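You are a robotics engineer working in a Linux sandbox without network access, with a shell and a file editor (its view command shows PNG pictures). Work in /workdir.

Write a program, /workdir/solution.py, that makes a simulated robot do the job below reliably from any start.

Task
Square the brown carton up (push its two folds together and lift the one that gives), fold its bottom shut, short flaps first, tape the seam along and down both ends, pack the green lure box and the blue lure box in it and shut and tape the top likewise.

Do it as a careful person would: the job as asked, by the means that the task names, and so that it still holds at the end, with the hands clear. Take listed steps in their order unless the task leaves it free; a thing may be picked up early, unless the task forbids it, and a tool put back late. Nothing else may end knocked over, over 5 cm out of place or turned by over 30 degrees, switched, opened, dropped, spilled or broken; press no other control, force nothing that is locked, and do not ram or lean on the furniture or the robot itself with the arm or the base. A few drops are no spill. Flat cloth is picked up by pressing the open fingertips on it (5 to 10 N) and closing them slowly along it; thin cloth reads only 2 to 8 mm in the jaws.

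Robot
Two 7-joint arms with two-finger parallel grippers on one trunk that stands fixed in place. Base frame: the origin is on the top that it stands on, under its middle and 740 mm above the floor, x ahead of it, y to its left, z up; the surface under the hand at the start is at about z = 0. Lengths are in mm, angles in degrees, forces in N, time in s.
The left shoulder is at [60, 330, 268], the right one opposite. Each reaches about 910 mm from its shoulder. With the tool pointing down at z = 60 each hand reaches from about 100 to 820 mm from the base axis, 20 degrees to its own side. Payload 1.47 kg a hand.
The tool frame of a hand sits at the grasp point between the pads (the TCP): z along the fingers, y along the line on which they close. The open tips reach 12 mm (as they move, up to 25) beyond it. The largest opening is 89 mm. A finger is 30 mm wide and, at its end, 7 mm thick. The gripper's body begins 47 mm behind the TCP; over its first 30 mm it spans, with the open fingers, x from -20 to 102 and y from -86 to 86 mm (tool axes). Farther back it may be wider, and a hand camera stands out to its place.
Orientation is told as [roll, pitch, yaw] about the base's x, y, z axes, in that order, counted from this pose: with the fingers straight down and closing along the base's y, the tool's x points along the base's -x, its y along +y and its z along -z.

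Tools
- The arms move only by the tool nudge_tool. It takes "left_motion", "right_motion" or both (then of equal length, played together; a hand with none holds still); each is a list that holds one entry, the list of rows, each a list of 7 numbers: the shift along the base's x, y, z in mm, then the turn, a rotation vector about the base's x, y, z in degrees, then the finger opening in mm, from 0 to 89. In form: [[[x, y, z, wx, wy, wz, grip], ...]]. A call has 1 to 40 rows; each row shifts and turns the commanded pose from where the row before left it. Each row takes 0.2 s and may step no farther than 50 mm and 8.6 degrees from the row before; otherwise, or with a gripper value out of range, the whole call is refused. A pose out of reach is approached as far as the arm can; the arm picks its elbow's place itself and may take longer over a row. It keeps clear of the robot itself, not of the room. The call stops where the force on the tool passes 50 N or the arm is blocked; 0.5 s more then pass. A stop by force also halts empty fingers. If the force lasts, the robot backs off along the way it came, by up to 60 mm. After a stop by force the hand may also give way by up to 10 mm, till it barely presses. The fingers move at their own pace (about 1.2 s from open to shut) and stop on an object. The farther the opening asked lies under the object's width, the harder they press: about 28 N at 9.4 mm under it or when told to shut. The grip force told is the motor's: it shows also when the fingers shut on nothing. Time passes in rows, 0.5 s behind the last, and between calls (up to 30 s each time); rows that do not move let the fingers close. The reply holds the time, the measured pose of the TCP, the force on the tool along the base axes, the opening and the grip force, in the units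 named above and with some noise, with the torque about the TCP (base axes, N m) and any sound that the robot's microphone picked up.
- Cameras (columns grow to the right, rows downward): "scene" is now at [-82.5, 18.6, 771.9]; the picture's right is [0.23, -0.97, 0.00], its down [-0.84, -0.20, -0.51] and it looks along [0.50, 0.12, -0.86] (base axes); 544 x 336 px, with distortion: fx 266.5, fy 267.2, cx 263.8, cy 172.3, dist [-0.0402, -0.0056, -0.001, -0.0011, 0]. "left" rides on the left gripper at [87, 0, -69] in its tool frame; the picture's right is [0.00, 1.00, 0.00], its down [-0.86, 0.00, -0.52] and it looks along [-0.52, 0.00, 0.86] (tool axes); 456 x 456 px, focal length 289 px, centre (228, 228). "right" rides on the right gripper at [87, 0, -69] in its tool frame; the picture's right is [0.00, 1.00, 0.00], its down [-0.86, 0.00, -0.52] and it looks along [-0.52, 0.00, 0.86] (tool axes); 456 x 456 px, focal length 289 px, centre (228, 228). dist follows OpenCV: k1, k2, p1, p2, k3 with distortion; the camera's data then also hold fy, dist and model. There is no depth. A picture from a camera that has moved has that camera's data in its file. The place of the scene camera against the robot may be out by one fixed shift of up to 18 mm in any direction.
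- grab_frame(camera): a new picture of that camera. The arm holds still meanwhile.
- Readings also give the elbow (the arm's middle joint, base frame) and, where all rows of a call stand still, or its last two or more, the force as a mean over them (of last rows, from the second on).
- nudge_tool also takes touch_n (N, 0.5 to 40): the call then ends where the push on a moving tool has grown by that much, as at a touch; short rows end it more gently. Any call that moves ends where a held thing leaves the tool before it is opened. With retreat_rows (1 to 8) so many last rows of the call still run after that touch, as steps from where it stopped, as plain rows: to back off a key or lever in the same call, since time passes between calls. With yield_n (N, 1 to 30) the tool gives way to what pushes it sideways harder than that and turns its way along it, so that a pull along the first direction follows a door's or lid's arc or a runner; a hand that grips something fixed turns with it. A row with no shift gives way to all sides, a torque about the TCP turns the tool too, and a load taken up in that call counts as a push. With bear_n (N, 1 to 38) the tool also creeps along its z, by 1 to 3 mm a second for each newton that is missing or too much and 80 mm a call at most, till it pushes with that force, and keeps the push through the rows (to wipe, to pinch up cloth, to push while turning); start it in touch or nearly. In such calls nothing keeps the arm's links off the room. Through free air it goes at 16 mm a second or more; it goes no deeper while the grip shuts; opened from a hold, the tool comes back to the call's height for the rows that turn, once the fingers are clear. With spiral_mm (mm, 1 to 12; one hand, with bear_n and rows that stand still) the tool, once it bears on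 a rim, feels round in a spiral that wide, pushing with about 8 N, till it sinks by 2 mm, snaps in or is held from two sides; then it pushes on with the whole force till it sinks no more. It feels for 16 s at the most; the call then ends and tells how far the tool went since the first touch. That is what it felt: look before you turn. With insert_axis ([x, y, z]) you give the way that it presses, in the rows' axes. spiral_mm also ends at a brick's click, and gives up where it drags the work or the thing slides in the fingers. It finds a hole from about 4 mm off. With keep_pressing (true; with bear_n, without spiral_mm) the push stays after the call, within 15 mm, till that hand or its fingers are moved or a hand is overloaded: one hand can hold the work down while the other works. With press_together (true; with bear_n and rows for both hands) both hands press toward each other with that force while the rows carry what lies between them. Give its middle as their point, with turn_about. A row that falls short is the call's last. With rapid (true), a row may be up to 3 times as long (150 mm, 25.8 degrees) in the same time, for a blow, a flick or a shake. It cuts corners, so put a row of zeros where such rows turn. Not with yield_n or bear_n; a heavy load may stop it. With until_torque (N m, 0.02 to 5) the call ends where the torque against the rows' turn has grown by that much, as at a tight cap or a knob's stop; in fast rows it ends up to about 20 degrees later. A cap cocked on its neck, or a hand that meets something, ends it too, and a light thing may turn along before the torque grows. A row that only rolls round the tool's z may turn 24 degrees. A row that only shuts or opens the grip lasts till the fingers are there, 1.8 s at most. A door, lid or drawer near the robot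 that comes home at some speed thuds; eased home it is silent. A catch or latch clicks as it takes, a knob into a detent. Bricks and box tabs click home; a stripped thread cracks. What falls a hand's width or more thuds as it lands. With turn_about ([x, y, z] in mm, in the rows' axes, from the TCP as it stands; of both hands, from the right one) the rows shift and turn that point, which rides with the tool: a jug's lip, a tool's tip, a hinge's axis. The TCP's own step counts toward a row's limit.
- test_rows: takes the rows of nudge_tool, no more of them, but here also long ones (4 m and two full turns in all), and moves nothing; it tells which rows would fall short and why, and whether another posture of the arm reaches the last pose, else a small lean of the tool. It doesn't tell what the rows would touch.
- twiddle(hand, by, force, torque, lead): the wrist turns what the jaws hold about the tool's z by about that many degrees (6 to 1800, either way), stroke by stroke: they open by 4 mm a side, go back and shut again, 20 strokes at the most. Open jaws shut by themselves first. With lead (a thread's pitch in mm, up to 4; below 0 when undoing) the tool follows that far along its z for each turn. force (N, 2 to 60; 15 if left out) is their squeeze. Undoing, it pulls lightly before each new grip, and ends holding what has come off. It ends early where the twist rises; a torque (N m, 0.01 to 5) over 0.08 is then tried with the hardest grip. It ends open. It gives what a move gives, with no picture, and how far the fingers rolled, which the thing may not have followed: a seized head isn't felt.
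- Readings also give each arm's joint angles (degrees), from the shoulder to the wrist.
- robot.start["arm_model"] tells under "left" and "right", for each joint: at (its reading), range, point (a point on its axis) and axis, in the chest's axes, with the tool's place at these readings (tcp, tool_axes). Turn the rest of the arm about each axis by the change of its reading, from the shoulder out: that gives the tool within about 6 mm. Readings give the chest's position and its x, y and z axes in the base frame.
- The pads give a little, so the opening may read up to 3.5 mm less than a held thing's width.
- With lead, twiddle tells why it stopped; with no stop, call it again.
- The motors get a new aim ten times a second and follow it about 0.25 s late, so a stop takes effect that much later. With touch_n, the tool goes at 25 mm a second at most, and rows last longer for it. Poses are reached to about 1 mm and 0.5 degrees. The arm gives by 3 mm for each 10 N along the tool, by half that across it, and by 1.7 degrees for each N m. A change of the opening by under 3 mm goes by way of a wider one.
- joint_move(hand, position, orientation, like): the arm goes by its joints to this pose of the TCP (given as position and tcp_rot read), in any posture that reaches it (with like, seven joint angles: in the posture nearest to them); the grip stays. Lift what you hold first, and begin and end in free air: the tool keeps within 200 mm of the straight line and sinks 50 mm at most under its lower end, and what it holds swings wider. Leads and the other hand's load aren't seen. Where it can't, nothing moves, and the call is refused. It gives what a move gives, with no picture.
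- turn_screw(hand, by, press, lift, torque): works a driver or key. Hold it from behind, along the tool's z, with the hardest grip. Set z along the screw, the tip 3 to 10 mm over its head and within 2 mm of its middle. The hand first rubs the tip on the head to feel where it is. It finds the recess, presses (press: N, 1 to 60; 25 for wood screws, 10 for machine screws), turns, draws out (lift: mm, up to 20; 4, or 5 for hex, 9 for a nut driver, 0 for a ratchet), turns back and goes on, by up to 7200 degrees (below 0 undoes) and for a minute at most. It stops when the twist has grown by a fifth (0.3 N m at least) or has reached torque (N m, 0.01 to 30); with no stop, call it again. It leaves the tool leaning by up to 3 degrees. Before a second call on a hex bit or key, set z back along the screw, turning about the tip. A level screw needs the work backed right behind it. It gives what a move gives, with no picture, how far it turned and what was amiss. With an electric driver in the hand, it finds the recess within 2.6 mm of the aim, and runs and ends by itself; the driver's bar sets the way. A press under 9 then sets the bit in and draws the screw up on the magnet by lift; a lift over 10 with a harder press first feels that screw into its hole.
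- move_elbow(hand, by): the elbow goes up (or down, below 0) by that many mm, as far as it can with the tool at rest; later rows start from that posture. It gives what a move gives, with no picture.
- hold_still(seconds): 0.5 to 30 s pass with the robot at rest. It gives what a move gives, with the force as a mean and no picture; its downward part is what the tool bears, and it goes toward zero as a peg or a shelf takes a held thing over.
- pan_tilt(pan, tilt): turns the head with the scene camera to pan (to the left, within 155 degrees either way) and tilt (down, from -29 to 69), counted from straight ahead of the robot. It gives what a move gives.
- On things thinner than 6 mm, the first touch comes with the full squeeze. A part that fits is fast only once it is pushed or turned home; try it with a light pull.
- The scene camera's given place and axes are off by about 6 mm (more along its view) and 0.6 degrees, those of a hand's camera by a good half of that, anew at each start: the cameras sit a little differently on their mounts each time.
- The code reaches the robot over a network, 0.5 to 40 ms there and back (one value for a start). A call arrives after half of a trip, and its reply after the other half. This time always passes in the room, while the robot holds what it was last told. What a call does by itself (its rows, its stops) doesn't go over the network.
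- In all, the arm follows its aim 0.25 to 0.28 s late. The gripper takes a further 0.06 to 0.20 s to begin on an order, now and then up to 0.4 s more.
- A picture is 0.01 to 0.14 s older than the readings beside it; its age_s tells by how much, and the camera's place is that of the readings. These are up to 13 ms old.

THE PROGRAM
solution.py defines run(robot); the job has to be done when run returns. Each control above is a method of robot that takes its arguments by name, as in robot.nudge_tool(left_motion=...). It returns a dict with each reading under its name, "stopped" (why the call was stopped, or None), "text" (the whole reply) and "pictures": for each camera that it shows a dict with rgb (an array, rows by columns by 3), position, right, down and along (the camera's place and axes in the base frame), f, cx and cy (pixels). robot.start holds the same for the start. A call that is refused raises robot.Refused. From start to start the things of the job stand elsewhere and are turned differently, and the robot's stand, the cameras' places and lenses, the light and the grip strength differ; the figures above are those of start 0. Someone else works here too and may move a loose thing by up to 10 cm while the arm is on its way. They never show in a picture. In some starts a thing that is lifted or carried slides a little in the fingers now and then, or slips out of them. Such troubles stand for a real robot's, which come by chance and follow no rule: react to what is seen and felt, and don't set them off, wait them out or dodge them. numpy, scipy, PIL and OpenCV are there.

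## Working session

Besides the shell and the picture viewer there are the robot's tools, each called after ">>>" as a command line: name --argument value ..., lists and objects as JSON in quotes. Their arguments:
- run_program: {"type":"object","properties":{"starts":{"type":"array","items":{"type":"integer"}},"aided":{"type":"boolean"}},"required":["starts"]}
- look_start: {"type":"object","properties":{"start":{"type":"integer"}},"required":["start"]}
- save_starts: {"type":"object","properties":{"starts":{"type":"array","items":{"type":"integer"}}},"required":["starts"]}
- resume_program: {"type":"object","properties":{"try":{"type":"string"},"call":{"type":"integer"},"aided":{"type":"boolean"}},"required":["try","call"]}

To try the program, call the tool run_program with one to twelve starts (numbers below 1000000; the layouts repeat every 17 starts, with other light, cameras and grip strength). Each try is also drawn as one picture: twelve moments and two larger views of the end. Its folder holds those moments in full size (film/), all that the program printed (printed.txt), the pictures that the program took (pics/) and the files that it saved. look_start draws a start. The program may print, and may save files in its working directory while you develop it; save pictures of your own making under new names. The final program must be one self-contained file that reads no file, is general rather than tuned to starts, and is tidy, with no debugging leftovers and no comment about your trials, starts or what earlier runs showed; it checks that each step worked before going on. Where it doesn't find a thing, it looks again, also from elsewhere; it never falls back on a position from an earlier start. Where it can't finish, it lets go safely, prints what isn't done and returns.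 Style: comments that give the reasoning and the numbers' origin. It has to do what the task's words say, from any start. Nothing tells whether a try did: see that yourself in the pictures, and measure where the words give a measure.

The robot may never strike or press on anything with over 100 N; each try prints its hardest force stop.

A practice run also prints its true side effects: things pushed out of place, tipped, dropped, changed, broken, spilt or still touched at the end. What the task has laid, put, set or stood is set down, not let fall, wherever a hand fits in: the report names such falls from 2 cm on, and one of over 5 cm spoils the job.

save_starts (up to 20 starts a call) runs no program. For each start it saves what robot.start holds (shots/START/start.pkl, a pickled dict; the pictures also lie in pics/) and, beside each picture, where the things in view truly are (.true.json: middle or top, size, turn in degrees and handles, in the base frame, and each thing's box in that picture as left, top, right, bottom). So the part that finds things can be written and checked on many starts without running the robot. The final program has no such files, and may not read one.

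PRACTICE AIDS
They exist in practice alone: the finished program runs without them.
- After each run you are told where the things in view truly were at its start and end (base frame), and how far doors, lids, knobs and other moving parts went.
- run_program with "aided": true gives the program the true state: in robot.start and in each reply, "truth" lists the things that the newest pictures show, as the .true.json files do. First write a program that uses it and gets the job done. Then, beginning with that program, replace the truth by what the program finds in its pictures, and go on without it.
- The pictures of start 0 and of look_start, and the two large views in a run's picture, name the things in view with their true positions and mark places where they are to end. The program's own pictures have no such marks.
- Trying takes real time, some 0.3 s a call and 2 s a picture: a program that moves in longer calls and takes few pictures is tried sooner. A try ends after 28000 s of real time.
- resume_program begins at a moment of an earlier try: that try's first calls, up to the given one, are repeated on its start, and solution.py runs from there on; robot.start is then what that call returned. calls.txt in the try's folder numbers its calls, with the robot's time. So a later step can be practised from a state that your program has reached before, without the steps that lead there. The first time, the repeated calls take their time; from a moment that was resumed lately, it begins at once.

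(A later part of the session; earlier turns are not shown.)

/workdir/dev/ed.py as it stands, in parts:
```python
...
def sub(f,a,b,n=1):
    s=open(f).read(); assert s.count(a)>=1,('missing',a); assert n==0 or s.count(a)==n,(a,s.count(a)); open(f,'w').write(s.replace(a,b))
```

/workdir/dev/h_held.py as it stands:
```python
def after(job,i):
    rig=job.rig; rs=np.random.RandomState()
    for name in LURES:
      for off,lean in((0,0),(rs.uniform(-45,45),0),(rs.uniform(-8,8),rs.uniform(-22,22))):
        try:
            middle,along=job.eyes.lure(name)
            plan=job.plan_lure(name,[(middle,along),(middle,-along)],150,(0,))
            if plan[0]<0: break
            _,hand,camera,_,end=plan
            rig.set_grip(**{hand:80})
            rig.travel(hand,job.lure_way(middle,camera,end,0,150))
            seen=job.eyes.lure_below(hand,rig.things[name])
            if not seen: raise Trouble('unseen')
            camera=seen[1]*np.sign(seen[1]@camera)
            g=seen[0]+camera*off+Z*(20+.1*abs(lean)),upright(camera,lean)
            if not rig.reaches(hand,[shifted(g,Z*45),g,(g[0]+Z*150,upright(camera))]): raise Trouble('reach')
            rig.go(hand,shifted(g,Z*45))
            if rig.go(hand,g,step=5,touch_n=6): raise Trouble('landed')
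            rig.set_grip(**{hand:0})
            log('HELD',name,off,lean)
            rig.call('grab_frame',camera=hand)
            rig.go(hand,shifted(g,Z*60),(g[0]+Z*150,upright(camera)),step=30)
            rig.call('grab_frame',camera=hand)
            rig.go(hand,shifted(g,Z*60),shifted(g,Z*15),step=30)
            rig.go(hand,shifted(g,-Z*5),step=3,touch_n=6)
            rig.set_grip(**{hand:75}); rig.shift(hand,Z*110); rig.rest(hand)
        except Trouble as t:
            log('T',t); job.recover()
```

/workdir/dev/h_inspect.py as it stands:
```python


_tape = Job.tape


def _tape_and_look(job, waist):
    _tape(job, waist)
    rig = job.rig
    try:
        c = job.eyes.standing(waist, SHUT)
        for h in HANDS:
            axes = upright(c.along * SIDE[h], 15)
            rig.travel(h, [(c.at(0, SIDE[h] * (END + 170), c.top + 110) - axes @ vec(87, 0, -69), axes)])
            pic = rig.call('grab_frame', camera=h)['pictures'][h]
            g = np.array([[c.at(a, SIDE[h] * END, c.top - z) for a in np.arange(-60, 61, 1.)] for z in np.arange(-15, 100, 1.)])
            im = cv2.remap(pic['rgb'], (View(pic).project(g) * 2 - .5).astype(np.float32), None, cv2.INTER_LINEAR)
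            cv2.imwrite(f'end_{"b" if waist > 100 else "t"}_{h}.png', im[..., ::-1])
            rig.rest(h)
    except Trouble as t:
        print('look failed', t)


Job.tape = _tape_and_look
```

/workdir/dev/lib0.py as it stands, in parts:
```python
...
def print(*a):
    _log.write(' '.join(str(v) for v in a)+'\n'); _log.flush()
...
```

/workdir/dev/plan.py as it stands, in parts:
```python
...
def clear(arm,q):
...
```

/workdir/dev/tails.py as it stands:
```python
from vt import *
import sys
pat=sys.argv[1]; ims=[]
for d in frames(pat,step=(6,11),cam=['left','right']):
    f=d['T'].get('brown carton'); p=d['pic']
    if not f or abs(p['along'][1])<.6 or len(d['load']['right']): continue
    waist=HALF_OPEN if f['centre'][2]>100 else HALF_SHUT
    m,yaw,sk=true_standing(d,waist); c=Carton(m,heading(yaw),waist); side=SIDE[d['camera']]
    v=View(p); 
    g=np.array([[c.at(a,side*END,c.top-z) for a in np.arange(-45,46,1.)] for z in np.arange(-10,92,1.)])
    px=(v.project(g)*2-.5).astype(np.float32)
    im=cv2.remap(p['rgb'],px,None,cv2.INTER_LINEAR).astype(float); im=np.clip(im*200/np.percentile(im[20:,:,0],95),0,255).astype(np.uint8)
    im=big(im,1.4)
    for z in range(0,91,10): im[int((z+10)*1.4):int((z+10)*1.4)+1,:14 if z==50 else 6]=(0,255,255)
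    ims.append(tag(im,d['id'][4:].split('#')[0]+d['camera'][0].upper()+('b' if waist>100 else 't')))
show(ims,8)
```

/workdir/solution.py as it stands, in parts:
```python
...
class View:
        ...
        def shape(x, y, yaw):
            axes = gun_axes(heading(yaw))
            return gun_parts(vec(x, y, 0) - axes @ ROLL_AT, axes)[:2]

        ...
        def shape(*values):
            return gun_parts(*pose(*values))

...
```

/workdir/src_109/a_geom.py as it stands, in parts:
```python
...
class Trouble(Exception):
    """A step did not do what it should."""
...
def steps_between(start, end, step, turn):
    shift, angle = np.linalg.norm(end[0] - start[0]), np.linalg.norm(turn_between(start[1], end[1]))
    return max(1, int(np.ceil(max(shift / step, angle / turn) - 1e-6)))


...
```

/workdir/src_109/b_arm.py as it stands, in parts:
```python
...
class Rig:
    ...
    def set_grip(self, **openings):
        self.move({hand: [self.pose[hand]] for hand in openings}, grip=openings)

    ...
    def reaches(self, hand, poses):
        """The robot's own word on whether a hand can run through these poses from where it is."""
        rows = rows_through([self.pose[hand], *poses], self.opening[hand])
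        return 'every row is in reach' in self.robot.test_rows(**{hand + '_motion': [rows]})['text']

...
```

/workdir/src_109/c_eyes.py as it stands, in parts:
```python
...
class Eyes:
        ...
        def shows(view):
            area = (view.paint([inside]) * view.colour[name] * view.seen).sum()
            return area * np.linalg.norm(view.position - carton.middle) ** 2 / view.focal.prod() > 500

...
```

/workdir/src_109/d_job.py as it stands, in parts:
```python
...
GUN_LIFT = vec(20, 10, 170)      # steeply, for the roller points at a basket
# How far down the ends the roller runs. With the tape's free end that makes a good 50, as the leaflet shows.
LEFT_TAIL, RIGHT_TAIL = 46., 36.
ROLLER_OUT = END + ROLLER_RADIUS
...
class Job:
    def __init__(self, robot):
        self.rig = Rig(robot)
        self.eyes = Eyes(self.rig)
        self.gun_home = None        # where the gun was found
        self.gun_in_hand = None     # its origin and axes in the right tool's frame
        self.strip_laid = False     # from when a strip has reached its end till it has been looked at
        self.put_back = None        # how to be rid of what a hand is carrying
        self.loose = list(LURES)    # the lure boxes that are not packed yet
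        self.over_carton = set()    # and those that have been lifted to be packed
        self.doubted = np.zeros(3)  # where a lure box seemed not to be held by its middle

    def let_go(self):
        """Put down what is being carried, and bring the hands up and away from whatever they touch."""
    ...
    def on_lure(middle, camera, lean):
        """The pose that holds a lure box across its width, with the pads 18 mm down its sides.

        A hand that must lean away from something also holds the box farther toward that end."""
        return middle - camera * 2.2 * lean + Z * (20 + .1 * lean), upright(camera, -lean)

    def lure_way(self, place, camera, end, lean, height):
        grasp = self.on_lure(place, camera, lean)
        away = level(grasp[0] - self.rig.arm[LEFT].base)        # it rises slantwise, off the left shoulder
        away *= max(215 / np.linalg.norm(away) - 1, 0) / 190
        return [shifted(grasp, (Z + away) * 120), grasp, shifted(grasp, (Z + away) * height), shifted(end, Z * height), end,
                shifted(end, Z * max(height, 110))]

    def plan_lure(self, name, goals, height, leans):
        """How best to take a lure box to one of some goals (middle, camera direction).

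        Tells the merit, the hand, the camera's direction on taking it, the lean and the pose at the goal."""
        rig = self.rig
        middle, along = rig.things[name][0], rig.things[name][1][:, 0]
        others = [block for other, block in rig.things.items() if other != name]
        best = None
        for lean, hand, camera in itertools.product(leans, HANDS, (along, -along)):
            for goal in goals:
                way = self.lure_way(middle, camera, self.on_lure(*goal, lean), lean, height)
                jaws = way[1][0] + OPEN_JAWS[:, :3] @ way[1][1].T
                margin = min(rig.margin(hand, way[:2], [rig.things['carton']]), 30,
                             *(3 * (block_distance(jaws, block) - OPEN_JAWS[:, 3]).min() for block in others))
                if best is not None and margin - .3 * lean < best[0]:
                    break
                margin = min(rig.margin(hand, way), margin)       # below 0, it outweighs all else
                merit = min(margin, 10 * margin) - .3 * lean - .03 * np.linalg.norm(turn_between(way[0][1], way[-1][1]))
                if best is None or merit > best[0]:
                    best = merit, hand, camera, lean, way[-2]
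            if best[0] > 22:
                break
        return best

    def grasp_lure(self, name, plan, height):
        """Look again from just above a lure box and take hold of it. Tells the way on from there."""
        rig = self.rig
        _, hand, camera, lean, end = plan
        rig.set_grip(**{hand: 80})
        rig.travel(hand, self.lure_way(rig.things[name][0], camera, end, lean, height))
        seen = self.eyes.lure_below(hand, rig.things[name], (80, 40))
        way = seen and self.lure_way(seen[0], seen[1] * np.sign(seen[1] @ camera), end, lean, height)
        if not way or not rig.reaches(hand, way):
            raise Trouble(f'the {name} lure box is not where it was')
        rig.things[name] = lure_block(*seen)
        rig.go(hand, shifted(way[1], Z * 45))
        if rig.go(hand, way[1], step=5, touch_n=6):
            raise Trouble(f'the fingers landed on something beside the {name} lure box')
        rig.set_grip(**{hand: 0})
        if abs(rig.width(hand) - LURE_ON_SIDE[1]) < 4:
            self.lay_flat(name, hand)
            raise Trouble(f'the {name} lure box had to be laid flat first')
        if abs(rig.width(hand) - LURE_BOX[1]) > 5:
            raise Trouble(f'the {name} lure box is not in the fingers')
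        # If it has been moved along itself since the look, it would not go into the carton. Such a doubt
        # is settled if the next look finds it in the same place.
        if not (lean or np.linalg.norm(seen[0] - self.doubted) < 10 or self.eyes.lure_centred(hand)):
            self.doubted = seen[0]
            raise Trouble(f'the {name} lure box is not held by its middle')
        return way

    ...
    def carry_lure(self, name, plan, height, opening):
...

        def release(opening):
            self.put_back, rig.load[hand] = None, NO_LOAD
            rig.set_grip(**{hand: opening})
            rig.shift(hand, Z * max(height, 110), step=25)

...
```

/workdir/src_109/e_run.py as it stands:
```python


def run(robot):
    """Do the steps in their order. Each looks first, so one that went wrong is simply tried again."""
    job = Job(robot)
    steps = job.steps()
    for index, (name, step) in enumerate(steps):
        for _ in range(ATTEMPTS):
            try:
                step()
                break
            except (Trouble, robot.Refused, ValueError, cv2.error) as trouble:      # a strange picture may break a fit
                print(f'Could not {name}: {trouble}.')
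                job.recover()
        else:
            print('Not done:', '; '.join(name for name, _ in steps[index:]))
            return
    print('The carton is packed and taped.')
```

View /workdir/v/a.png

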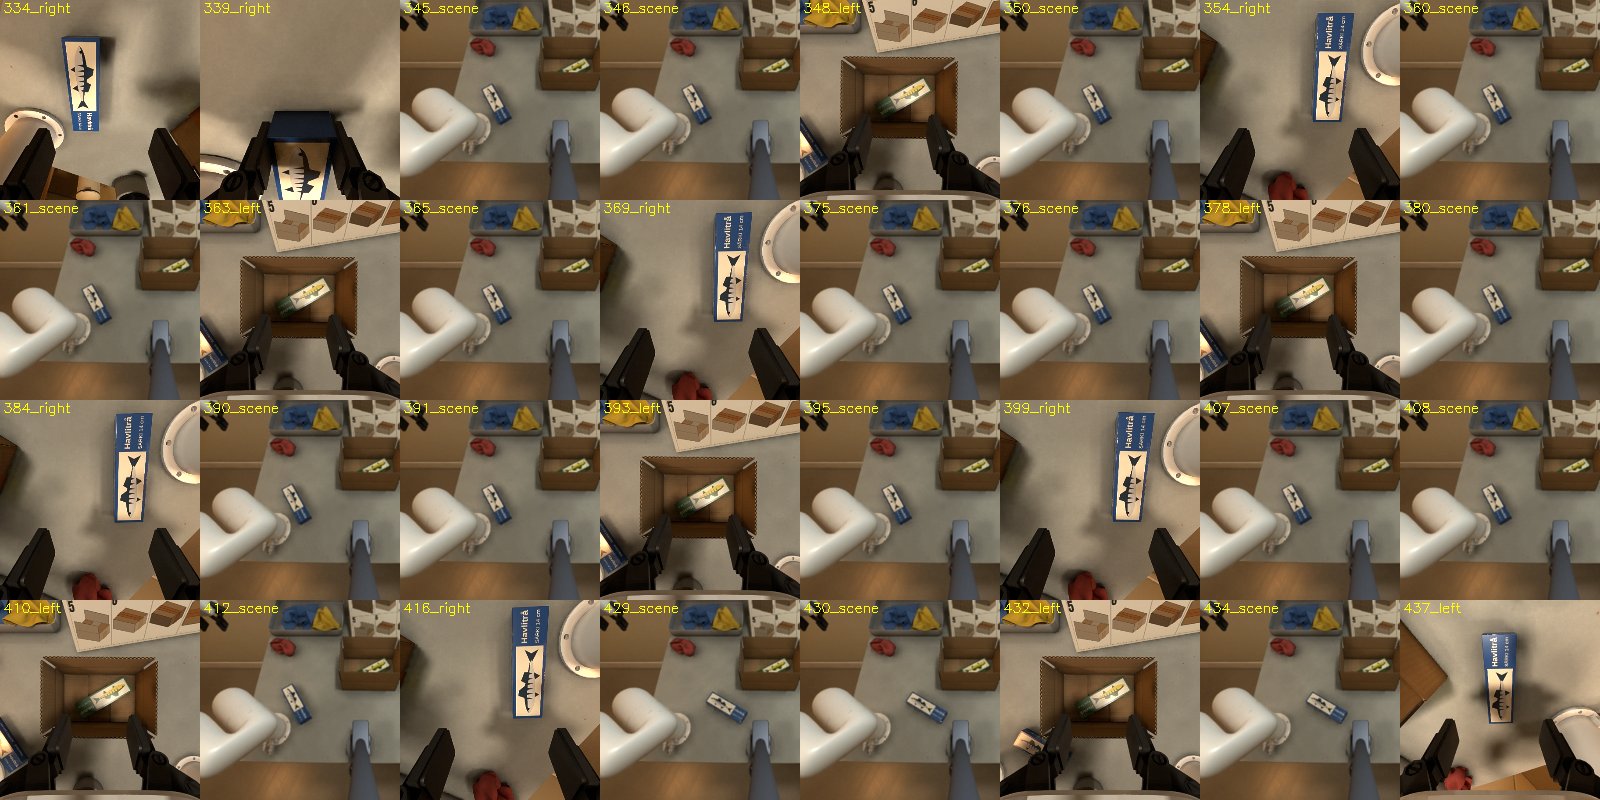

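```bash
cd /workdir; sed -n '350,360p;395,407p' runs/112_start210/calls.txt | cut -c1-150; sed -n 347,380p solution.py; sed -n 428,578p solution.py; cat runs/112_start210/pics/354_right.json | head -c 600
```

```text
350 616.8 s joint_move
351 616.8 s grab_frame
352 616.9 s test_rows
353 618.9 s hold_still
354 620.8 s nudge_tool
355 623.6 s joint_move
356 626.4 s joint_move
357 626.4 s grab_frame
358 626.9 s grab_frame
359 629.2 s joint_move
360 629.2 s grab_frame
395 688.8 s joint_move
396 688.8 s grab_frame
397 689.2 s grab_frame
398 691.4 s joint_move
399 691.4 s grab_frame
400 693.6 s joint_move
401 693.6 s grab_frame
402 696.0 s nudge_tool
403 698.7 s joint_move
404 698.7 s grab_frame
405 698.7 s test_rows
406 699.6 s nudge_tool
407 702.0 s nudge_tool
    def postures_for(self, poses, present, balls=None, blocks=()):
        """Postures at the first pose from which the arm can run through the rest, and their margins."""
        starts, error = self.solve(poses[0], np.vstack([present, self.seeds]), 45)
        starts = starts[(error < .5) & (starts[:, 5] > -10) & (np.abs(starts[:, [2, 4]]) < 125).all(axis=1)]
        postures, margin = starts, np.full(len(starts), 999.)
        path = [poses[0]] + [pose for a, b in zip(poses, poses[1:])
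                             for pose in blend(a, b, steps_between(a, b, 35, 10))]
        for pose in path if len(starts) else ():
            before = postures
            postures, error = self.solve(pose, postures, 4)
            to_limit = np.minimum(postures - self.low, self.high - postures).min(axis=1)
            jump = np.abs(postures - before).max(axis=1)        # large near a singular posture
            # A degree to a joint's end counts as 3 mm of room.
            margin = np.min([margin, 3 * to_limit, 110 - 2.5 * jump, np.where(error < 2, 999, -999),
                             self.clearance(postures, ROOM + list(blocks), balls)], axis=0)
        return starts, margin

    def route_margin(self, start, ends, blocks, balls, extra):
        """Room along the joints' straight way to each end posture; its very ends count for less."""
        t = np.linspace(0, 1, 15)[1:]
        way = (start + (ends - start)[:, None] * t[:, None]).reshape(-1, 7)
        gap = self.clearance(way, blocks, balls, extra).reshape(len(ends), -1)
        here = self.clearance(start[None], blocks, balls, extra)
        grace = np.maximum(20 - here, 0) * (1 - t) ** 2 + np.maximum(20 - gap[:, -1:], 0) * t ** 2
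        # joint_move refuses ways that stray 200 mm from the straight line or sink by 50 mm.
        tcp = self.forward(way)[0].reshape(len(ends), -1, 3)
        first, last = self.forward(start[None])[0][0], tcp[:, -1:]
        line = last - first
        along = np.clip(((tcp - first) * line).sum(axis=2) / ((line ** 2).sum(axis=2) + 1e-6), 0, 1)
        stray = np.linalg.norm(tcp - first - along[..., None] * line, axis=2)
        sink = np.minimum(first[2], last[..., 2]) - tcp[..., 2]
        return np.min([gap + grace, 195 - stray, 3 * (48 - sink)], axis=0).min(axis=1)


        self.call('hold_still', seconds=seconds)

    def move(self, paths, step=40., grip=None, settle=0, **options):
        """Run hands through equally long lists of poses. Tells whether a touch ended the move.

        grip gives new openings; settle adds rows at rest, over which the force is averaged."""
        self.opening.update(grip or {})
        ways = {hand: [self.pose[hand]] for hand in paths}
        for ends in zip(*paths.values()):
            count = max(steps_between(way[-1], end, step, 8.) for way, end in zip(ways.values(), ends))
            for way, end in zip(ways.values(), ends):
                way += blend(way[-1], end, count)
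        ways = {hand: way[1:] + way[-1:] * settle for hand, way in ways.items()}
        while any(ways.values()):
            motions = {hand + '_motion': [rows_through([self.pose[hand]] + way[:40], self.opening[hand])]
                       for hand, way in ways.items()}
            reply = self.call('nudge_tool', **motions, **options)
            stop, short = reply['stopped'], 'out of reach' in reply['text']
            if not stop and not short:
                self.pose.update({hand: way[:40][-1] for hand, way in ways.items()})
                ways = {hand: way[40:] for hand, way in ways.items()}
                continue
            self.pose.update({hand: self.measured(hand) for hand in (HANDS if stop else paths)})
            if stop and 'as was asked' in stop:
                return True
            slipped = re.search(r'row (\d+) \((left|right) hand\): the held thing left', stop or '')
            if slipped and not len(self.load[slipped[2]]):
                # A flap that slid out from between empty fingers is no loss: go on from that row.
                rest = {hand: way[min(int(slipped[1]), len(way) - 1):] for hand, way in ways.items()}
                return self.move(rest, step, **options)
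            raise Trouble(stop or 'a pose is out of reach')
        self.check_loads()
        return False

    def check_loads(self):
        for hand in HANDS:
            if len(self.load[hand]) and not self.holds(hand):
                raise Trouble(f'what the {hand} hand held has slipped out')

    def go(self, hand, *poses, grip=None, **options):
        return self.move({hand: list(poses)}, grip=None if grip is None else {hand: grip}, **options)

    def shift(self, hand, by, **options):
        return self.go(hand, shifted(self.pose[hand], by), **options)

    def set_grip(self, **openings):
        self.move({hand: [self.pose[hand]] for hand in openings}, grip=openings)

    def press(self, hand, direction, force, stiffness, most, free=np.zeros(3)):
        """Advance by small steps till the hand pushes with a force; free is what it reads in the air.

        Unlike a stop by touch, this leaves the other hand's push as it is. Tells the way gone."""
        gone = 0.
        for _ in range(20):
            missing = force + (self.force(hand) - free) @ direction
            if abs(missing) < 1 + .1 * force:
                return gone
            step = float(np.clip(missing / stiffness, -6, 6))
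            gone += step
            if abs(gone) > most:
                break
            self.shift(hand, direction * step, step=3, settle=3)
        raise Trouble(f'the {hand} hand finds nothing firm to press on')

    def hold_down(self, hand, most):
        """Bear on the carton. The arm yields sideways as it does, at 2 N a mm; that push is taken out
        again, for it would use up the carton's friction on the bench."""
        self.press(hand, -Z, HOLD_FORCE, 3, most)
        self.shift(hand, level(self.force(hand)) / 2, settle=2)

    def margin(self, hand, poses, blocks=()):
        """The best margin with which a hand could run through these poses."""
        return self.arm[hand].postures_for(poses, self.posture(hand), self.balls(OTHER[hand]), blocks)[1].max(initial=-999)

    def reaches(self, hand, poses):
        """The robot's own word on whether a hand can run through these poses from where it is."""
        rows = rows_through([self.pose[hand], *poses], self.opening[hand])
        return 'every row is in reach' in self.robot.test_rows(**{hand + '_motion': [rows]})['text']

    def travel(self, hand, poses, mind_other=True):
        """Go through free air to the first pose, in a posture that suits the others as well."""
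        other = self.balls(OTHER[hand]) if mind_other else None
        ends, margins = self.arm[hand].postures_for(poses, self.posture(hand), other)
        if margins.max(initial=-999) < LEAST_MARGIN:
            raise Trouble(f'the {hand} hand cannot reach {np.round(poses[0][0])}')
        good = margins >= min(margins.max() - 8, 30)
        self.assume(hand, ends[good], margins[good])

    def travel_best(self, hand, ways, blocks):
        """Travel to the start of the way that leaves most room, the earlier the better. Tells which that is."""
        margins = [min(self.margin(hand, way, blocks), 20) for way in ways]
        if max(margins, default=-999) < LEAST_MARGIN:
            raise Trouble(f'the {hand} hand has no room')
        self.travel(hand, ways[np.argmax(margins)])
        return np.argmax(margins)

    def rest(self, *hands):
        for hand in hands:
            if np.abs(self.posture(hand) - REST[hand]).max() > 6:
                self.assume(hand, REST[hand][None])

    def assume(self, hand, ends, margins=0):
        """Move by the joints, clear of everything, into the best of some postures."""
        arm, other = self.arm[hand], self.balls(OTHER[hand])
        blocks, extra = ROOM + list(self.things.values()), np.vstack([FINGER_BALLS, self.load[hand]])
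        for failures in range(10):      # after each, the search spreads wider
            start = self.posture(hand)
            rooms = arm.route_margin(start, ends, blocks, other, extra)
            pick = (3 * np.minimum(rooms, 25) + .5 * np.minimum(margins, 50) - .06 * np.abs(ends - start).sum(axis=1)
                    + self.chance.uniform(0, 40 * failures, len(ends))).argmax()
            end, room = ends[pick], -999 if failures % 2 else rooms[pick]
            route = [end]
            if room < 12:
                # Go round by way of a posture between the two with the hand raised or drawn in.
                between = start + (end - start) * (.5 + self.chance.uniform(-.05, .05, (150, 1)) * failures)
                vias = between + self.chance.uniform(-1, 1, (150, 7)) * vec(35, 30, 30, 30, 30, 30, 40) * (1 + failures / 8)
                vias = np.clip(vias, arm.low + 10, arm.high - 10)
                rooms = np.min([arm.clearance(vias, blocks, other, extra)] + [
                    arm.route_margin(posture, vias, blocks, other, extra) for posture in (start, end)], axis=0)
                pick = (np.minimum(rooms, 30) - .02 * np.abs(vias - between).sum(axis=1)).argmax()
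                if rooms[pick] > room:
                    room, route = rooms[pick], [vias[pick], end]
            if room >= LEAST_MARGIN and all(self.joint_move(hand, posture) for posture in route):
                return
        raise Trouble(f'the {hand} hand has no free way')

    def joint_move(self, hand, posture):
        """Tells whether the robot's own guard let the arm go."""
        tcp, tool = [part[0] for part in self.arm[hand].forward(posture[None])[:2]]
        angles = Rotation.from_matrix(tool @ TOOL_DOWN.T).as_euler('xyz', degrees=True)
        try:
            reply = self.call('joint_move', hand=hand, position=tcp.tolist(), orientation=angles.tolist(), like=posture.tolist())
        except self.robot.Refused:
            return False
        self.pose.update({each: self.measured(each) for each in (HANDS if reply['stopped'] else [hand])})
        if reply['stopped']:
            raise Trouble(reply['stopped'])
        self.check_loads()
        return True

# ---------------------------------------------------------------------------------------------
# Seeing: each thing is found by fitting its outline to the pixels of its colour
# ---------------------------------------------------------------------------------------------

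FREE_BENCH = (-45, -680), (495, 395)      # within these corners only the job's things and two socks lie
USUAL_BENCH = vec(.12, -.17)              # its tint under these lamps
LOOKOUTS = [(LEFT, vec(230, 200, 430)), (LEFT, vec(300, -35, 500)), (RIGHT, vec(250, -250, 430)), (RIGHT, vec(230, -480, 430))]
NOT_CARTON = ('gun', *LURES)              # the roll and the labels look a little like card
NOT_GUN = ('carton', *LURES)
SKEWS = (-45, -25, 0, 25, 45)
BALL = np.array([unit(v) for v in itertools.product((-1, 0, 1), repeat=3) if any(v)]) * 1.05
{"position": [169.8, 206.2, 245.3], "right": [-0.574, 0.8188, 0.0025], "down": [0.7832, 0.5482, 0.2933], "along": [0.2387, 0.1704, -0.956], "f": 288.8, "cx": 228.0, "cy": 228.0, "age_s": 0.016}
```

```bash
cd /workdir; grep -n "RIGHT_TAIL" dev/e*.py | cut -c1-260 | head -12; for d in $(ls -d runs/*/ | awk -F_ '!s[$1]++'); do echo -n "$(basename $d | cut -c1-3):$(grep -hE '^(LEFT_TAIL|TAIL)' $d/solution.py 2>/dev/null| cut -d'#' -f1 | sed 's/.*= *//; s/ //g') "; done; echo; ls v | head -50
```

```text
003: 004: 005: 006: 007: 008: 009: 010: 011: 012: 013: 014: 015: 016: 017: 018: 019: 020: 021: 022: 023: 024: 025: 026: 027: 028: 029: 030: 031: 032: 033: 034: 035: 036: 037: 038: 039: 040: 041: 042: 043: 044: 045: 046:62. 047:62. 048:62. 049:62. 050:62. 051:62. 052:62. 053:62. 054:62. 055:62. 056:62. 057:62. 058:41. 059:41. 060:41. 061:41. 062:41. 063:41. 064:41. 065:41. 066:41. 067:36. 068:36. 069:36. 070:36. 071:36. 072:36. 073:36. 074:36. 075:36. 076: 077:36. 078:36. 079: 080:36. 081:36. 082:36. 083:36. 084:36. 085:36. 086:36. 087:36. 088:36. 090:36. 091:36. 093:36. 094:36. 095:50.,40. 096:46.,36. 099: 100:46.,36. 101:46.,36. 102:46.,36. 103:46.,36. 104:46.,36. 105:46.,36. 106: 107:46.,36. 108:46.,36. 109:46.,36. 110:46.,36. 111:46.,36.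 112:46.,36. 
a.png
all0.png
all1.png
b.png
g1.txt
mc1.txt
mc2.txt
mc3.txt
mc4.txt
s0.png
```

```bash
cd /workdir; grep -l "LEAF=True" runs/*/solution.py | xargs grep -L "LEAF=False" | head -3
```

```text
runs/066_start17/solution.py
runs/066_start18/solution.py
runs/066_start19/solution.py
```

```bash
cd /workdir; ls -d runs/09[456]*; cd dev; ./sm 095 | cut -c1-220; cd ..; python3 - <<'EOF'
import cv2,glob,numpy as np
fs=sorted(glob.glob('runs/066_start17/pics/0[012]*_right.png')); print(fs)
ims=[cv2.resize(cv2.imread(f),None,fx=1.3,fy=1.3) for f in fs[2:4]]
cv2.imwrite('v/b.png',np.hstack(ims))
EOF
```

```text
runs/094_start122
runs/095_start112
runs/095_start122
runs/095_start124
runs/095_start125
runs/095_start126
runs/095_start127
runs/095_start128
runs/095_start129
runs/096_start130
runs/096_start131
runs/096_start132
runs/096_start133
runs/096_start134
runs/096_start135
runs/096_start136
runs/096_start137
runs/096_start138
runs/096_start139
runs/096_start140
runs/096_start141
095_start112: 
    [8 #284] the fingers landed on something beside the green lure box ["('turn the
095_start122: 
095_start124: 
095_start125: 
095_start126: 
    [1 #24] what the left hand held has slipped out ['fold, across = self.place_fl
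    [8 #287] the fingers landed on something beside the green lure box ["('turn the
    [9 #381] the lure box has landed on something ["('pack the blue lure box', lamb
    [11 #472] the tape gun has slid in the fingers ["('tape the top', lambda: self.t
    [11 #497] stopped in row 8 (right hand): the held thing left the tool; the comma
095_start127: 
095_start128: 
095_start129: 
[]Traceback (most recent call last):
  File "<stdin>", line 4, in <module>
    return _nx.concatenate(arrs, 1, dtype=dtype, casting=casting)
           ~~~~~~~~~~~~~~~^^^^^^^^^^^^^^^^^^^^^^^^^^^^^^^^^^^^^^^
ValueError: need at least one array to concatenate
```

View /workdir/v/b.png

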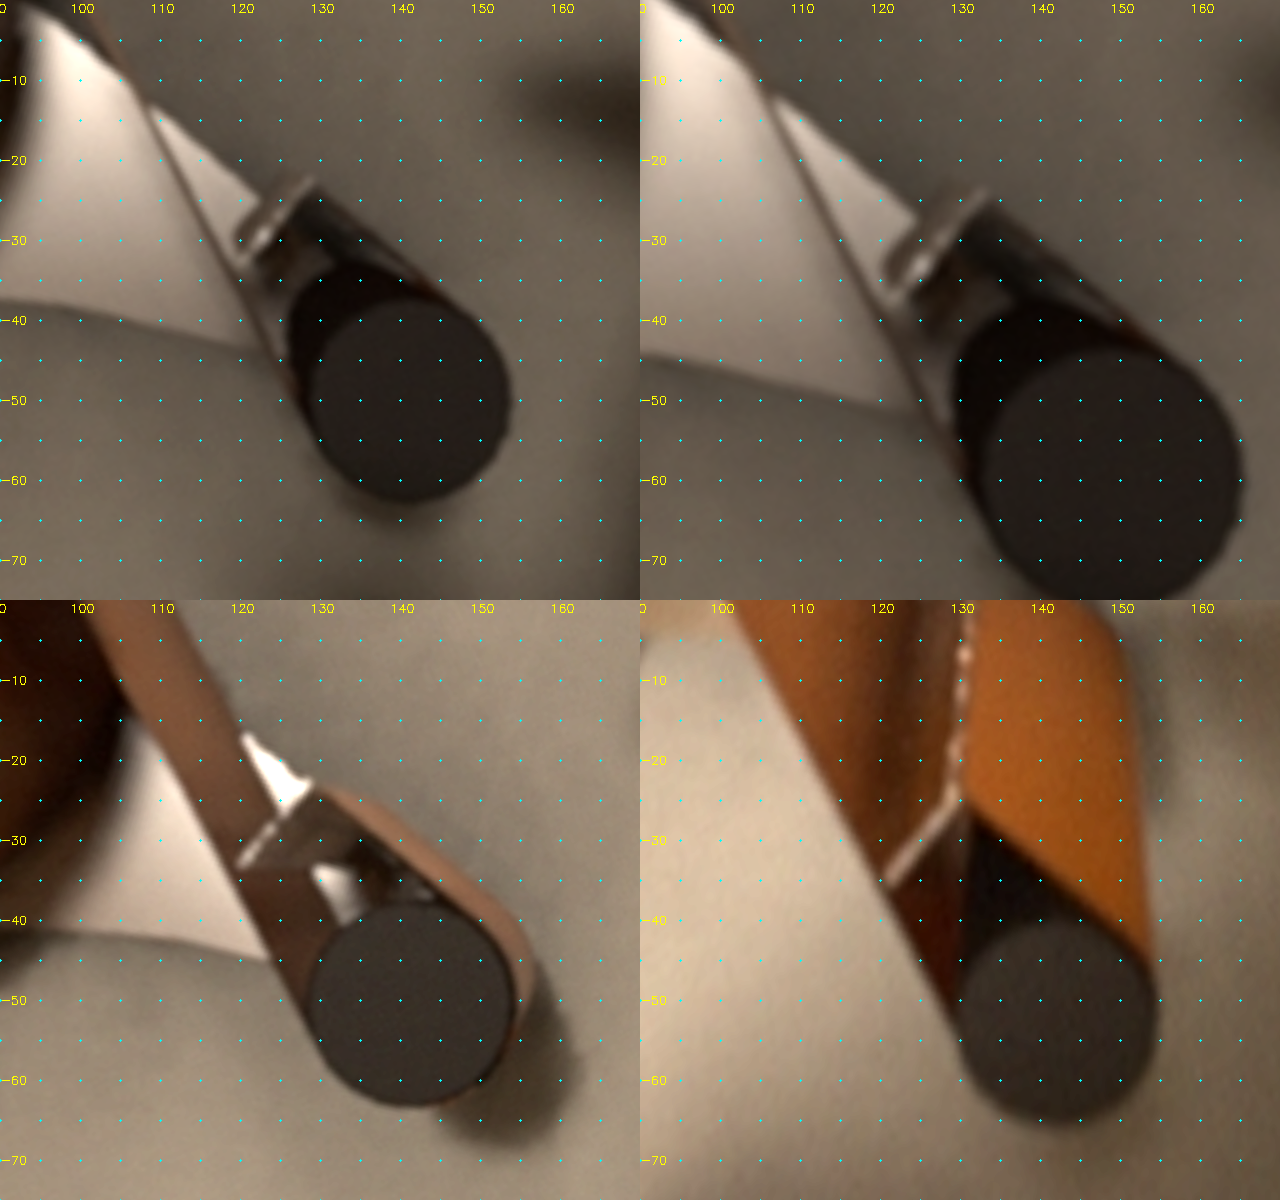

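```bash
cd /workdir; grep -l "def _look" runs/09*/solution.py runs/10*/solution.py | cut -d/ -f2 | tr '\n' ' '; ls runs/095_start112 | head -5; python3 - <<'EOF'
import cv2,glob,json,numpy as np
im=cv2.imread('runs/110_start191/film/'+sorted(__import__('os').listdir('runs/110_start191/film'))[-1]); print(im.shape)
a=cv2.imread('runs/112_start210/pics/363_left.png')[:150,120:]
fs=sorted(glob.glob('runs/112_start205/pics/*_scene.png'))
b=cv2.imread(fs[-1])[0:130,220:400]
a=cv2.resize(a,None,fx=2,fy=2,interpolation=cv2.INTER_CUBIC); b=cv2.resize(b,(a.shape[1],int(130*a.shape[1]/180)),interpolation=cv2.INTER_CUBIC)
cv2.imwrite('v/b.png',np.vstack([a,b]))
EOF
cd dev; python3 tails.py '095*' 2>&1 | tail -1
```

```text
095_start112 095_start122 095_start124 095_start125 095_start126 095_start127 095_start128 095_start129 calls.txt
film
film.png
frame_004.pkl
frame_005.pkl
(400, 640, 3)
```

View /workdir/v/b.png

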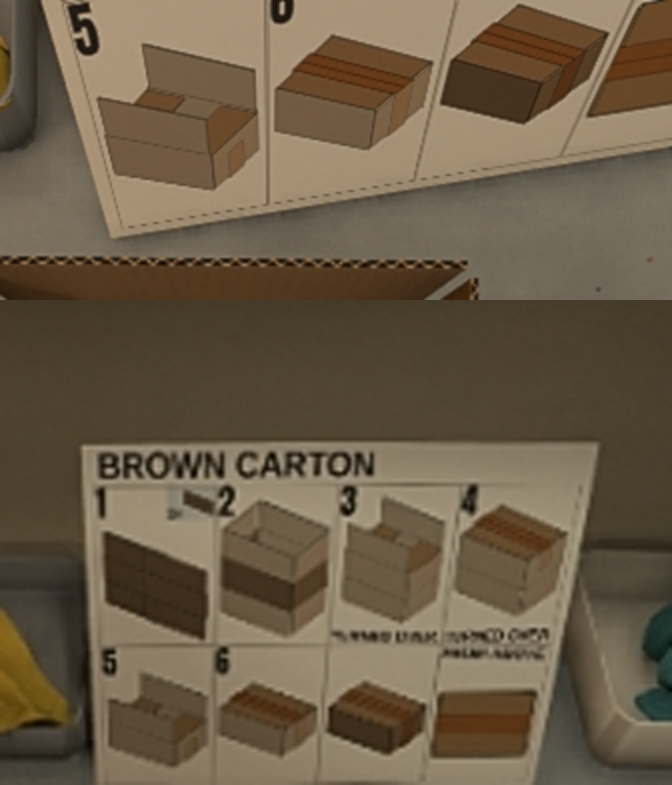

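View /workdir/v/a.png

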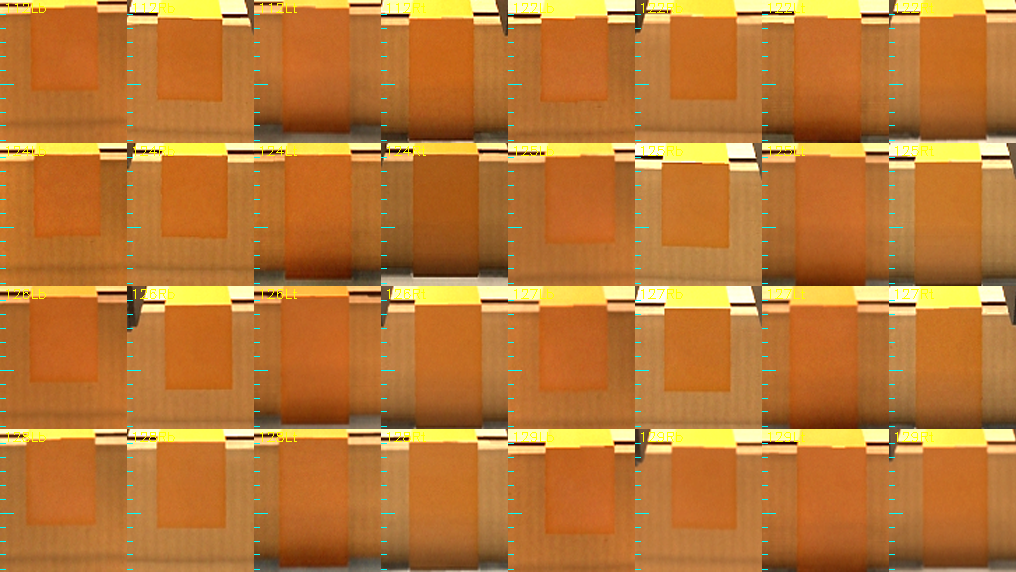

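```bash
cd /workdir/dev; cat > e113.py <<'EOF'
from ed import *
sub(D,"""# How far down the ends the roller runs. With the tape's free end that makes a good 50, as the leaflet shows.
LEFT_TAIL, RIGHT_TAIL = 46., 36.""","""# How far down the ends the roller runs. With the tape's free end that makes 60; the leaflet shows 50.
LEFT_TAIL, RIGHT_TAIL = 49., 42.""")
sub(D,"""        self.doubted = np.zeros(3)  # where a lure box seemed not to be held by its middle
""","""        self.doubted = np.zeros(3)  # where a lure box seemed not to be held by its middle
        self.grasps_tried = []      # (hand, pose) of those since a lure box last reached its goal
""")
sub(D,"""                if best is None or merit > best[0]:
                    best = merit, hand, camera, lean, way[-2]""","""                # Two failures cancel the best margin, so that another grasp gets its turn.
                merit -= 15 * sum(by == hand and steps_between(pose, way[1], 15, 8) == 1 for by, pose in self.grasps_tried)
                if best is None or merit > best[0]:
                    best = merit, hand, camera, lean, way[-2]""")
sub(D,"""        _, hand, camera, lean, end = plan
        rig.set_grip(**{hand: 80})
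""","""        _, hand, camera, lean, end = plan
        self.grasps_tried.append((hand, self.on_lure(rig.things[name][0], camera, lean)))
        rig.set_grip(**{hand: 80})
""")
sub(D,"""        way = seen and self.lure_way(seen[0], seen[1] * np.sign(seen[1] @ camera), end, lean, height)
        if not way or not rig.reaches(hand, way):
            raise Trouble(f'the {name} lure box is not where it was')
""","""        if not seen:
            raise Trouble(f'the {name} lure box is not where it was')
        way = self.lure_way(seen[0], seen[1] * np.sign(seen[1] @ camera), end, lean, height)
        if not rig.reaches(hand, way):
            raise Trouble(f'the {hand} hand cannot get at the {name} lure box')
""")
sub(D,"""        release(opening)
        return hand
""","""        release(opening)
        self.grasps_tried.clear()
        return hand
""")
EOF
PYTHONPATH=. python3 e113.py; cd ..; diff -r src src_109; sed -n 1386,1448p <(cat src/a_geom.py src/b_arm.py src/c_eyes.py src/d_job.py); cat dev/mc.py | head -70
```

```text
diff -r src/d_job.py src_109/d_job.py
25,26c25,26
< # How far down the ends the roller runs. With the tape's free end that makes 60; the leaflet shows 50.
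< LEFT_TAIL, RIGHT_TAIL = 49., 42.
---
> # How far down the ends the roller runs. With the tape's free end that makes a good 50, as the leaflet shows.
> LEFT_TAIL, RIGHT_TAIL = 46., 36.
46d45
<         self.grasps_tried = []      # (hand, pose) of those since a lure box last reached its goal
170,171d168
<                 # Two failures cancel the best margin, so that another grasp gets its turn.
<                 merit -= 15 * sum(by == hand and steps_between(pose, way[1], 15, 8) == 1 for by, pose in self.grasps_tried)
182d178
<         self.grasps_tried.append((hand, self.on_lure(rig.things[name][0], camera, lean)))
186c182,183
<         if not seen:
---
>         way = seen and self.lure_way(seen[0], seen[1] * np.sign(seen[1] @ camera), end, lean, height)
>         if not way or not rig.reaches(hand, way):
188,190d184
<         way = self.lure_way(seen[0], seen[1] * np.sign(seen[1] @ camera), end, lean, height)
<         if not rig.reaches(hand, way):
<             raise Trouble(f'the {hand} hand cannot get at the {name} lure box')
253d246
<         self.grasps_tried.clear()
        self.grasps_tried.clear()
        return hand

    def neighbours(self, *names):
        """What some lure boxes must be laid clear of."""
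        return [block for other, block in self.rig.things.items() if other not in names] + [LEFT_FOOT] + SOCKS + ROOM[-3:]

    def parking_moves(self, name, sweep, gap):
        """Moves (name, block) that get a lure box out of the carton's way by some gap, the easiest first.
        Where the other box takes up the room, that is the one to move."""
        things, other = self.rig.things, LURES[1 - LURES.index(name)]
        places = [place for place in PARKING if all(gap_between(place, block) > gap for block in (*WORK_AREA, *sweep))
                  and gap_between(place, BEYOND_BENCH) > 10
                  and all(gap_between(place, block) > JAW_ROOM for block in self.neighbours(*LURES))]

        def effort(name, place):
            """The way it goes, and more within 215 of the left arm's axis, where the hands have little room."""
            return (np.linalg.norm(place[0] - things[name][0]) + 60 * (1 - abs(place[1][:, 0] @ things[name][1][:, 0]))
                    + 6 * max(215 - np.linalg.norm(level(place[0] - self.rig.arm[LEFT].base)), 0))

        def moves(name, beside, room=JAW_ROOM):
            return [(effort(name, place), name, place) for place in places
                    if gap_between(place, beside) > room and steps_between(place, things[name], 8, 10) > 1]

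        found = moves(name, things[other])
        if min((move[0] for move in found), default=999) > 300:       # what a second move counts as
            found += [(300 + first + min((move[0] for move in moves(name, place, JAW_ROOM + 8)), default=999), other, place)
                      for first, _, place in moves(other, things[name])]
        if not found:
            raise Trouble(f'there is no room to set the {name} lure box aside')
        return [move[1:] for move in sorted(found, key=lambda move: move[0])]

    def set_aside(self, name, sweep=(), gap=14):
        moves = self.parking_moves(name, sweep, gap)
        name, (goal, axes, _) = moves[0]
        plan = self.plan_lure(name, [(goal, axes[:, 0]), (goal, -axes[:, 0])], 42, (0, 14, 26))
        if plan[0] > -8:
            return self.rig.rest(self.carry_lure(name, plan, 42, 75))
        middle, along = self.rig.things[name][0], self.rig.things[name][1][:, 0]
        others = [block for other, block in self.rig.things.items() if other != name]

        def bumps(goal, turn):
            return sum(gap_between(lure_block(middle + (goal - middle) * t, rot(Z, turn * t) @ along), block) < 0
                       for t in np.linspace(0, 1, 7) for block in others)

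        goal, turn = min(((place[0], wrap(yaw_of(place[1][:, 0]) - yaw_of(along), 180)) for moved, place in moves if moved == name),
                         key=lambda way: bumps(*way))
        self.drag(level(middle, LURE_BOX[2]), goal, along, turn)

    def see_lures(self):
        for name in self.loose:
            self.eyes.lure(name)

    def make_room(self, sweep=()):
        """Set aside the lure boxes that lie where the carton is worked on, or on the blocks that it will sweep."""
        rig = self.rig
        for gap in (14, 14, 22, 30, 30):       # the head camera may see a box nearer than it is
            self.see_lures()
            in_the_way = [name for name in self.loose if min(gap_between(rig.things[name], block) for block in (*WORK_AREA, *sweep)) < 0]
            if not in_the_way:
                return
            self.set_aside(max(in_the_way, key=lambda name: rig.things[name][0][1]), sweep, gap)
        raise Trouble('the lure boxes stay in the way')
"""planning dry run on random layouts"""
import os
os.environ['OMP_NUM_THREADS']=os.environ['OPENBLAS_NUM_THREADS']='1'
import sys,pickle,time,traceback,numpy as np
src=''.join(open('/workdir/src/'+f).read() for f in('a_geom.py','b_arm.py','c_eyes.py','d_job.py'))
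exec(src); cv2.setNumThreads(1)
np.set_printoptions(precision=0,suppress=True,linewidth=200)
SH=[s for s in sorted(map(int,os.listdir('/workdir/shots')))]
def layout(seed):
    r=np.random.RandomState(seed); dy=r.choice([0,0,0,0,-50,50]); wild=seed%4==0
    fixed=[block_between((-100,-45,0),(8,45,130))]
    feet=[vec(60,330,0),vec(60,-330,0)]
    sock=block_between((385,310+dy,0),(490,415+dy,50))
    def free(b,others,g=8): return all(gap_between(b,o)>g for o in others) and all(block_distance(level(f,b[0][2]),b)>64 for f in feet)
    while True:
        yaw=90+(r.uniform(-180,180) if wild else r.uniform(-30,30)); u=heading(yaw)
        mid=vec(r.uniform(80,290 if wild else 215),r.uniform(-160,-60)+dy,0)+38*np.cross(u,Z)-75*u
        f=mid+u*FLAT/2; cb=flat_block(f,u)
        if gap_between(cb,fixed[0])>-12 and rim(cb)[:,0].max()<470 and rim(cb)[:,0].min()>-45 and rim(cb)[:,1].max()<110+dy: break
    L={}
    for n,(y0,y1) in zip(LURES,((60,250),(150,345))):
        for k in range(9999):
            b=lure_block(vec(r.uniform(70,330),r.uniform(y0,y1)+dy,0)+((seed%4==1)*heading(r.uniform(0,360))*r.uniform(40,100) if seed>=1000 else 0),heading(r.uniform(0,180)))
            if free(b,fixed+[cb,sock]+list(L.values()),12) and rim(b)[:,1].max()<425+dy and rim(b)[:,0].min()>-45 and rim(b)[:,0].max()<495: break
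        L[n]=b
    while True:
        g=vec(r.uniform(170,300),r.uniform(-545,-480)+dy,0),heading(r.uniform(-25,35))
        gb=(g[0]+Z*29,gun_axes(g[1]),vec(154,63,29))
        if gap_between(gb,cb)>8: break
    return dict(r=r,bias=level(r.normal(0,3,3))*(seed>=1000),f=f,u=u,L=L,g=g,dy=dy,shot=SH[r.randint(len(SH))])
def show(W): return f"carton {(W['f']-W['u']*FLAT/2)[:2]} y{yaw_of(W['u']):.0f} "+' '.join(f"{n} {b[0][:2]} y{yaw_of(b[1][:,0]):.0f}" for n,b in W['L'].items())+f" gun {W['g'][0][:2]} y{yaw_of(W['g'][1]):.0f} dy{W['dy']}"
class Fake:
    class Refused(Exception): pass
    def __init__(s,W):
        s.start=pickle.load(open(f"/workdir/shots/{W['shot']}/start.pkl",'rb')); s.st=dict(s.start); s.held=50
        s.q={h:vec(*s.st[h+'_joint angles']) for h in HANDS}; s.g={h:89 for h in HANDS}
    def rep(s,stop=None,text=''):
        for h in HANDS:
            p,R=[v[0] for v in s.rig.arm[h].forward(s.q[h][None])[:2]]
            s.st[h+'_position']=p; s.st[h+'_tcp_rot']=Rotation.from_matrix(R@TOOL_DOWN.T).as_euler('xyz',degrees=True); s.st[h+'_joint angles']=s.q[h]
            s.st[h+'_width']=s.g[h] if s.g[h]>0 else s.held; s.st[h+'_grip_force']=0 if s.g[h] else 25
        s.st['stopped']=stop; s.st['text']=text; return dict(s.st)
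    def nudge_tool(s,**k):
        hs=[h for h in HANDS if h+'_motion' in k]; P={h:s.rig.pose[h] for h in hs}; rows={h:k[h+'_motion'][0] for h in hs}; n=len(rows[hs[0]]); assert n<=40
        touch=k.get('touch_n',9)<=5
        if touch: n=max(1,int(n*.55))
        for i in range(n):
            for h in hs:
                r=np.array(rows[h][i]); assert np.linalg.norm(r[:3])<=50 and np.linalg.norm(r[3:6])<=8.6 and 0<=r[6]<=89,r
                P[h]=(P[h][0]+r[:3],cv2.Rodrigues(np.radians(r[3:6]))[0]@P[h][1]); s.g[h]=r[6]
                q,e=s.rig.arm[h].solve(P[h],s.q[h][None],8); s.q[h]=q[0]
                if e[0]>2:
                    if os.environ.get('V'): print('OOR',h,P[h][0],P[h][1][:,2]*100,s.q[h],e)
                    return s.rep(None,'out of reach')
        if 'bear_n' in k: s.slid=s.rig.pose[hs[0]],P[hs[0]]
        return s.rep('as was asked' if touch else None)
    def joint_move(s,hand,position,orientation,like): s.q[hand]=np.array(like); return s.rep()
    def test_rows(s,**k): return {'text':'every row is in reach'}
    def hold_still(s,seconds): return s.rep()
    def pan_tilt(s,**k): return s.rep()
class FE(Eyes):
    def picture(s,*a,**k): pass
    def lure(s,n):
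        b=s.W['L'][n]; r=s.W['r']; b=s.rig.things[n]=lure_block(b[0]+s.W['bias']+level(r.normal(0,1.5,3)),rot(Z,r.normal(0,1.2))@b[1][:,0]); s.rig.robot.held=50; return b[0],b[1][:,0]
    def lure_below(s,h,b,r): b=min(s.W['L'].values(),key=lambda t:np.linalg.norm(t[0]-b[0])); return b[0],b[1][:,0]
    def lure_centred(s,h): return True
    def holds_lure(s,*a): return False
    def gun(s,search=True): o,f=s.W['g']; s.note_gun(o,gun_axes(f)); return o,f
    def held_gun(s,on_bench=False): return GUN_SLANT,GUN_GRASP
    def lying(s,opened=False): s.rig.things['carton']=flat_block(s.W['f'],s.W['u']); return s.W['f'],s.W['u'],2
```

```bash
cd /workdir; cat src/a_geom.py src/b_arm.py src/c_eyes.py src/d_job.py src/e_run.py > final_113.py; cp -r src src_113; cat final_113.py dev/h_inspect.py > solution.py; python3 -m py_compile solution.py && echo ok
cat > dev/endwalls.py <<'EOF'
import cv2,glob,sys,numpy as np
ims=[]
for d in sorted(glob.glob(f'/workdir/runs/{sys.argv[1]}_*')):
    for k in('b_left','b_right','t_left','t_right'):
        im=cv2.imread(f'{d}/end_{k}.png')
        if im is None: im=np.zeros((115,121,3),np.uint8)+1
        im=im.astype(float); im=np.clip(im*200/np.percentile(im[25:,:,2],95),0,255).astype(np.uint8)
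        im=cv2.resize(im,None,fx=1.2,fy=1.2)
        for z in range(0,91,10): im[int((z+15)*1.2),:16 if z==50 else 6]=(255,255,0)
        cv2.putText(im,d[-3:]+' '+k,(20,12),0,.4,(255,0,0)); ims.append(im)
cv2.imwrite('/workdir/v/a.png',np.vstack([np.hstack(ims[i:i+8]) for i in range(0,len(ims),8)]))
EOF
```

```text
ok
```

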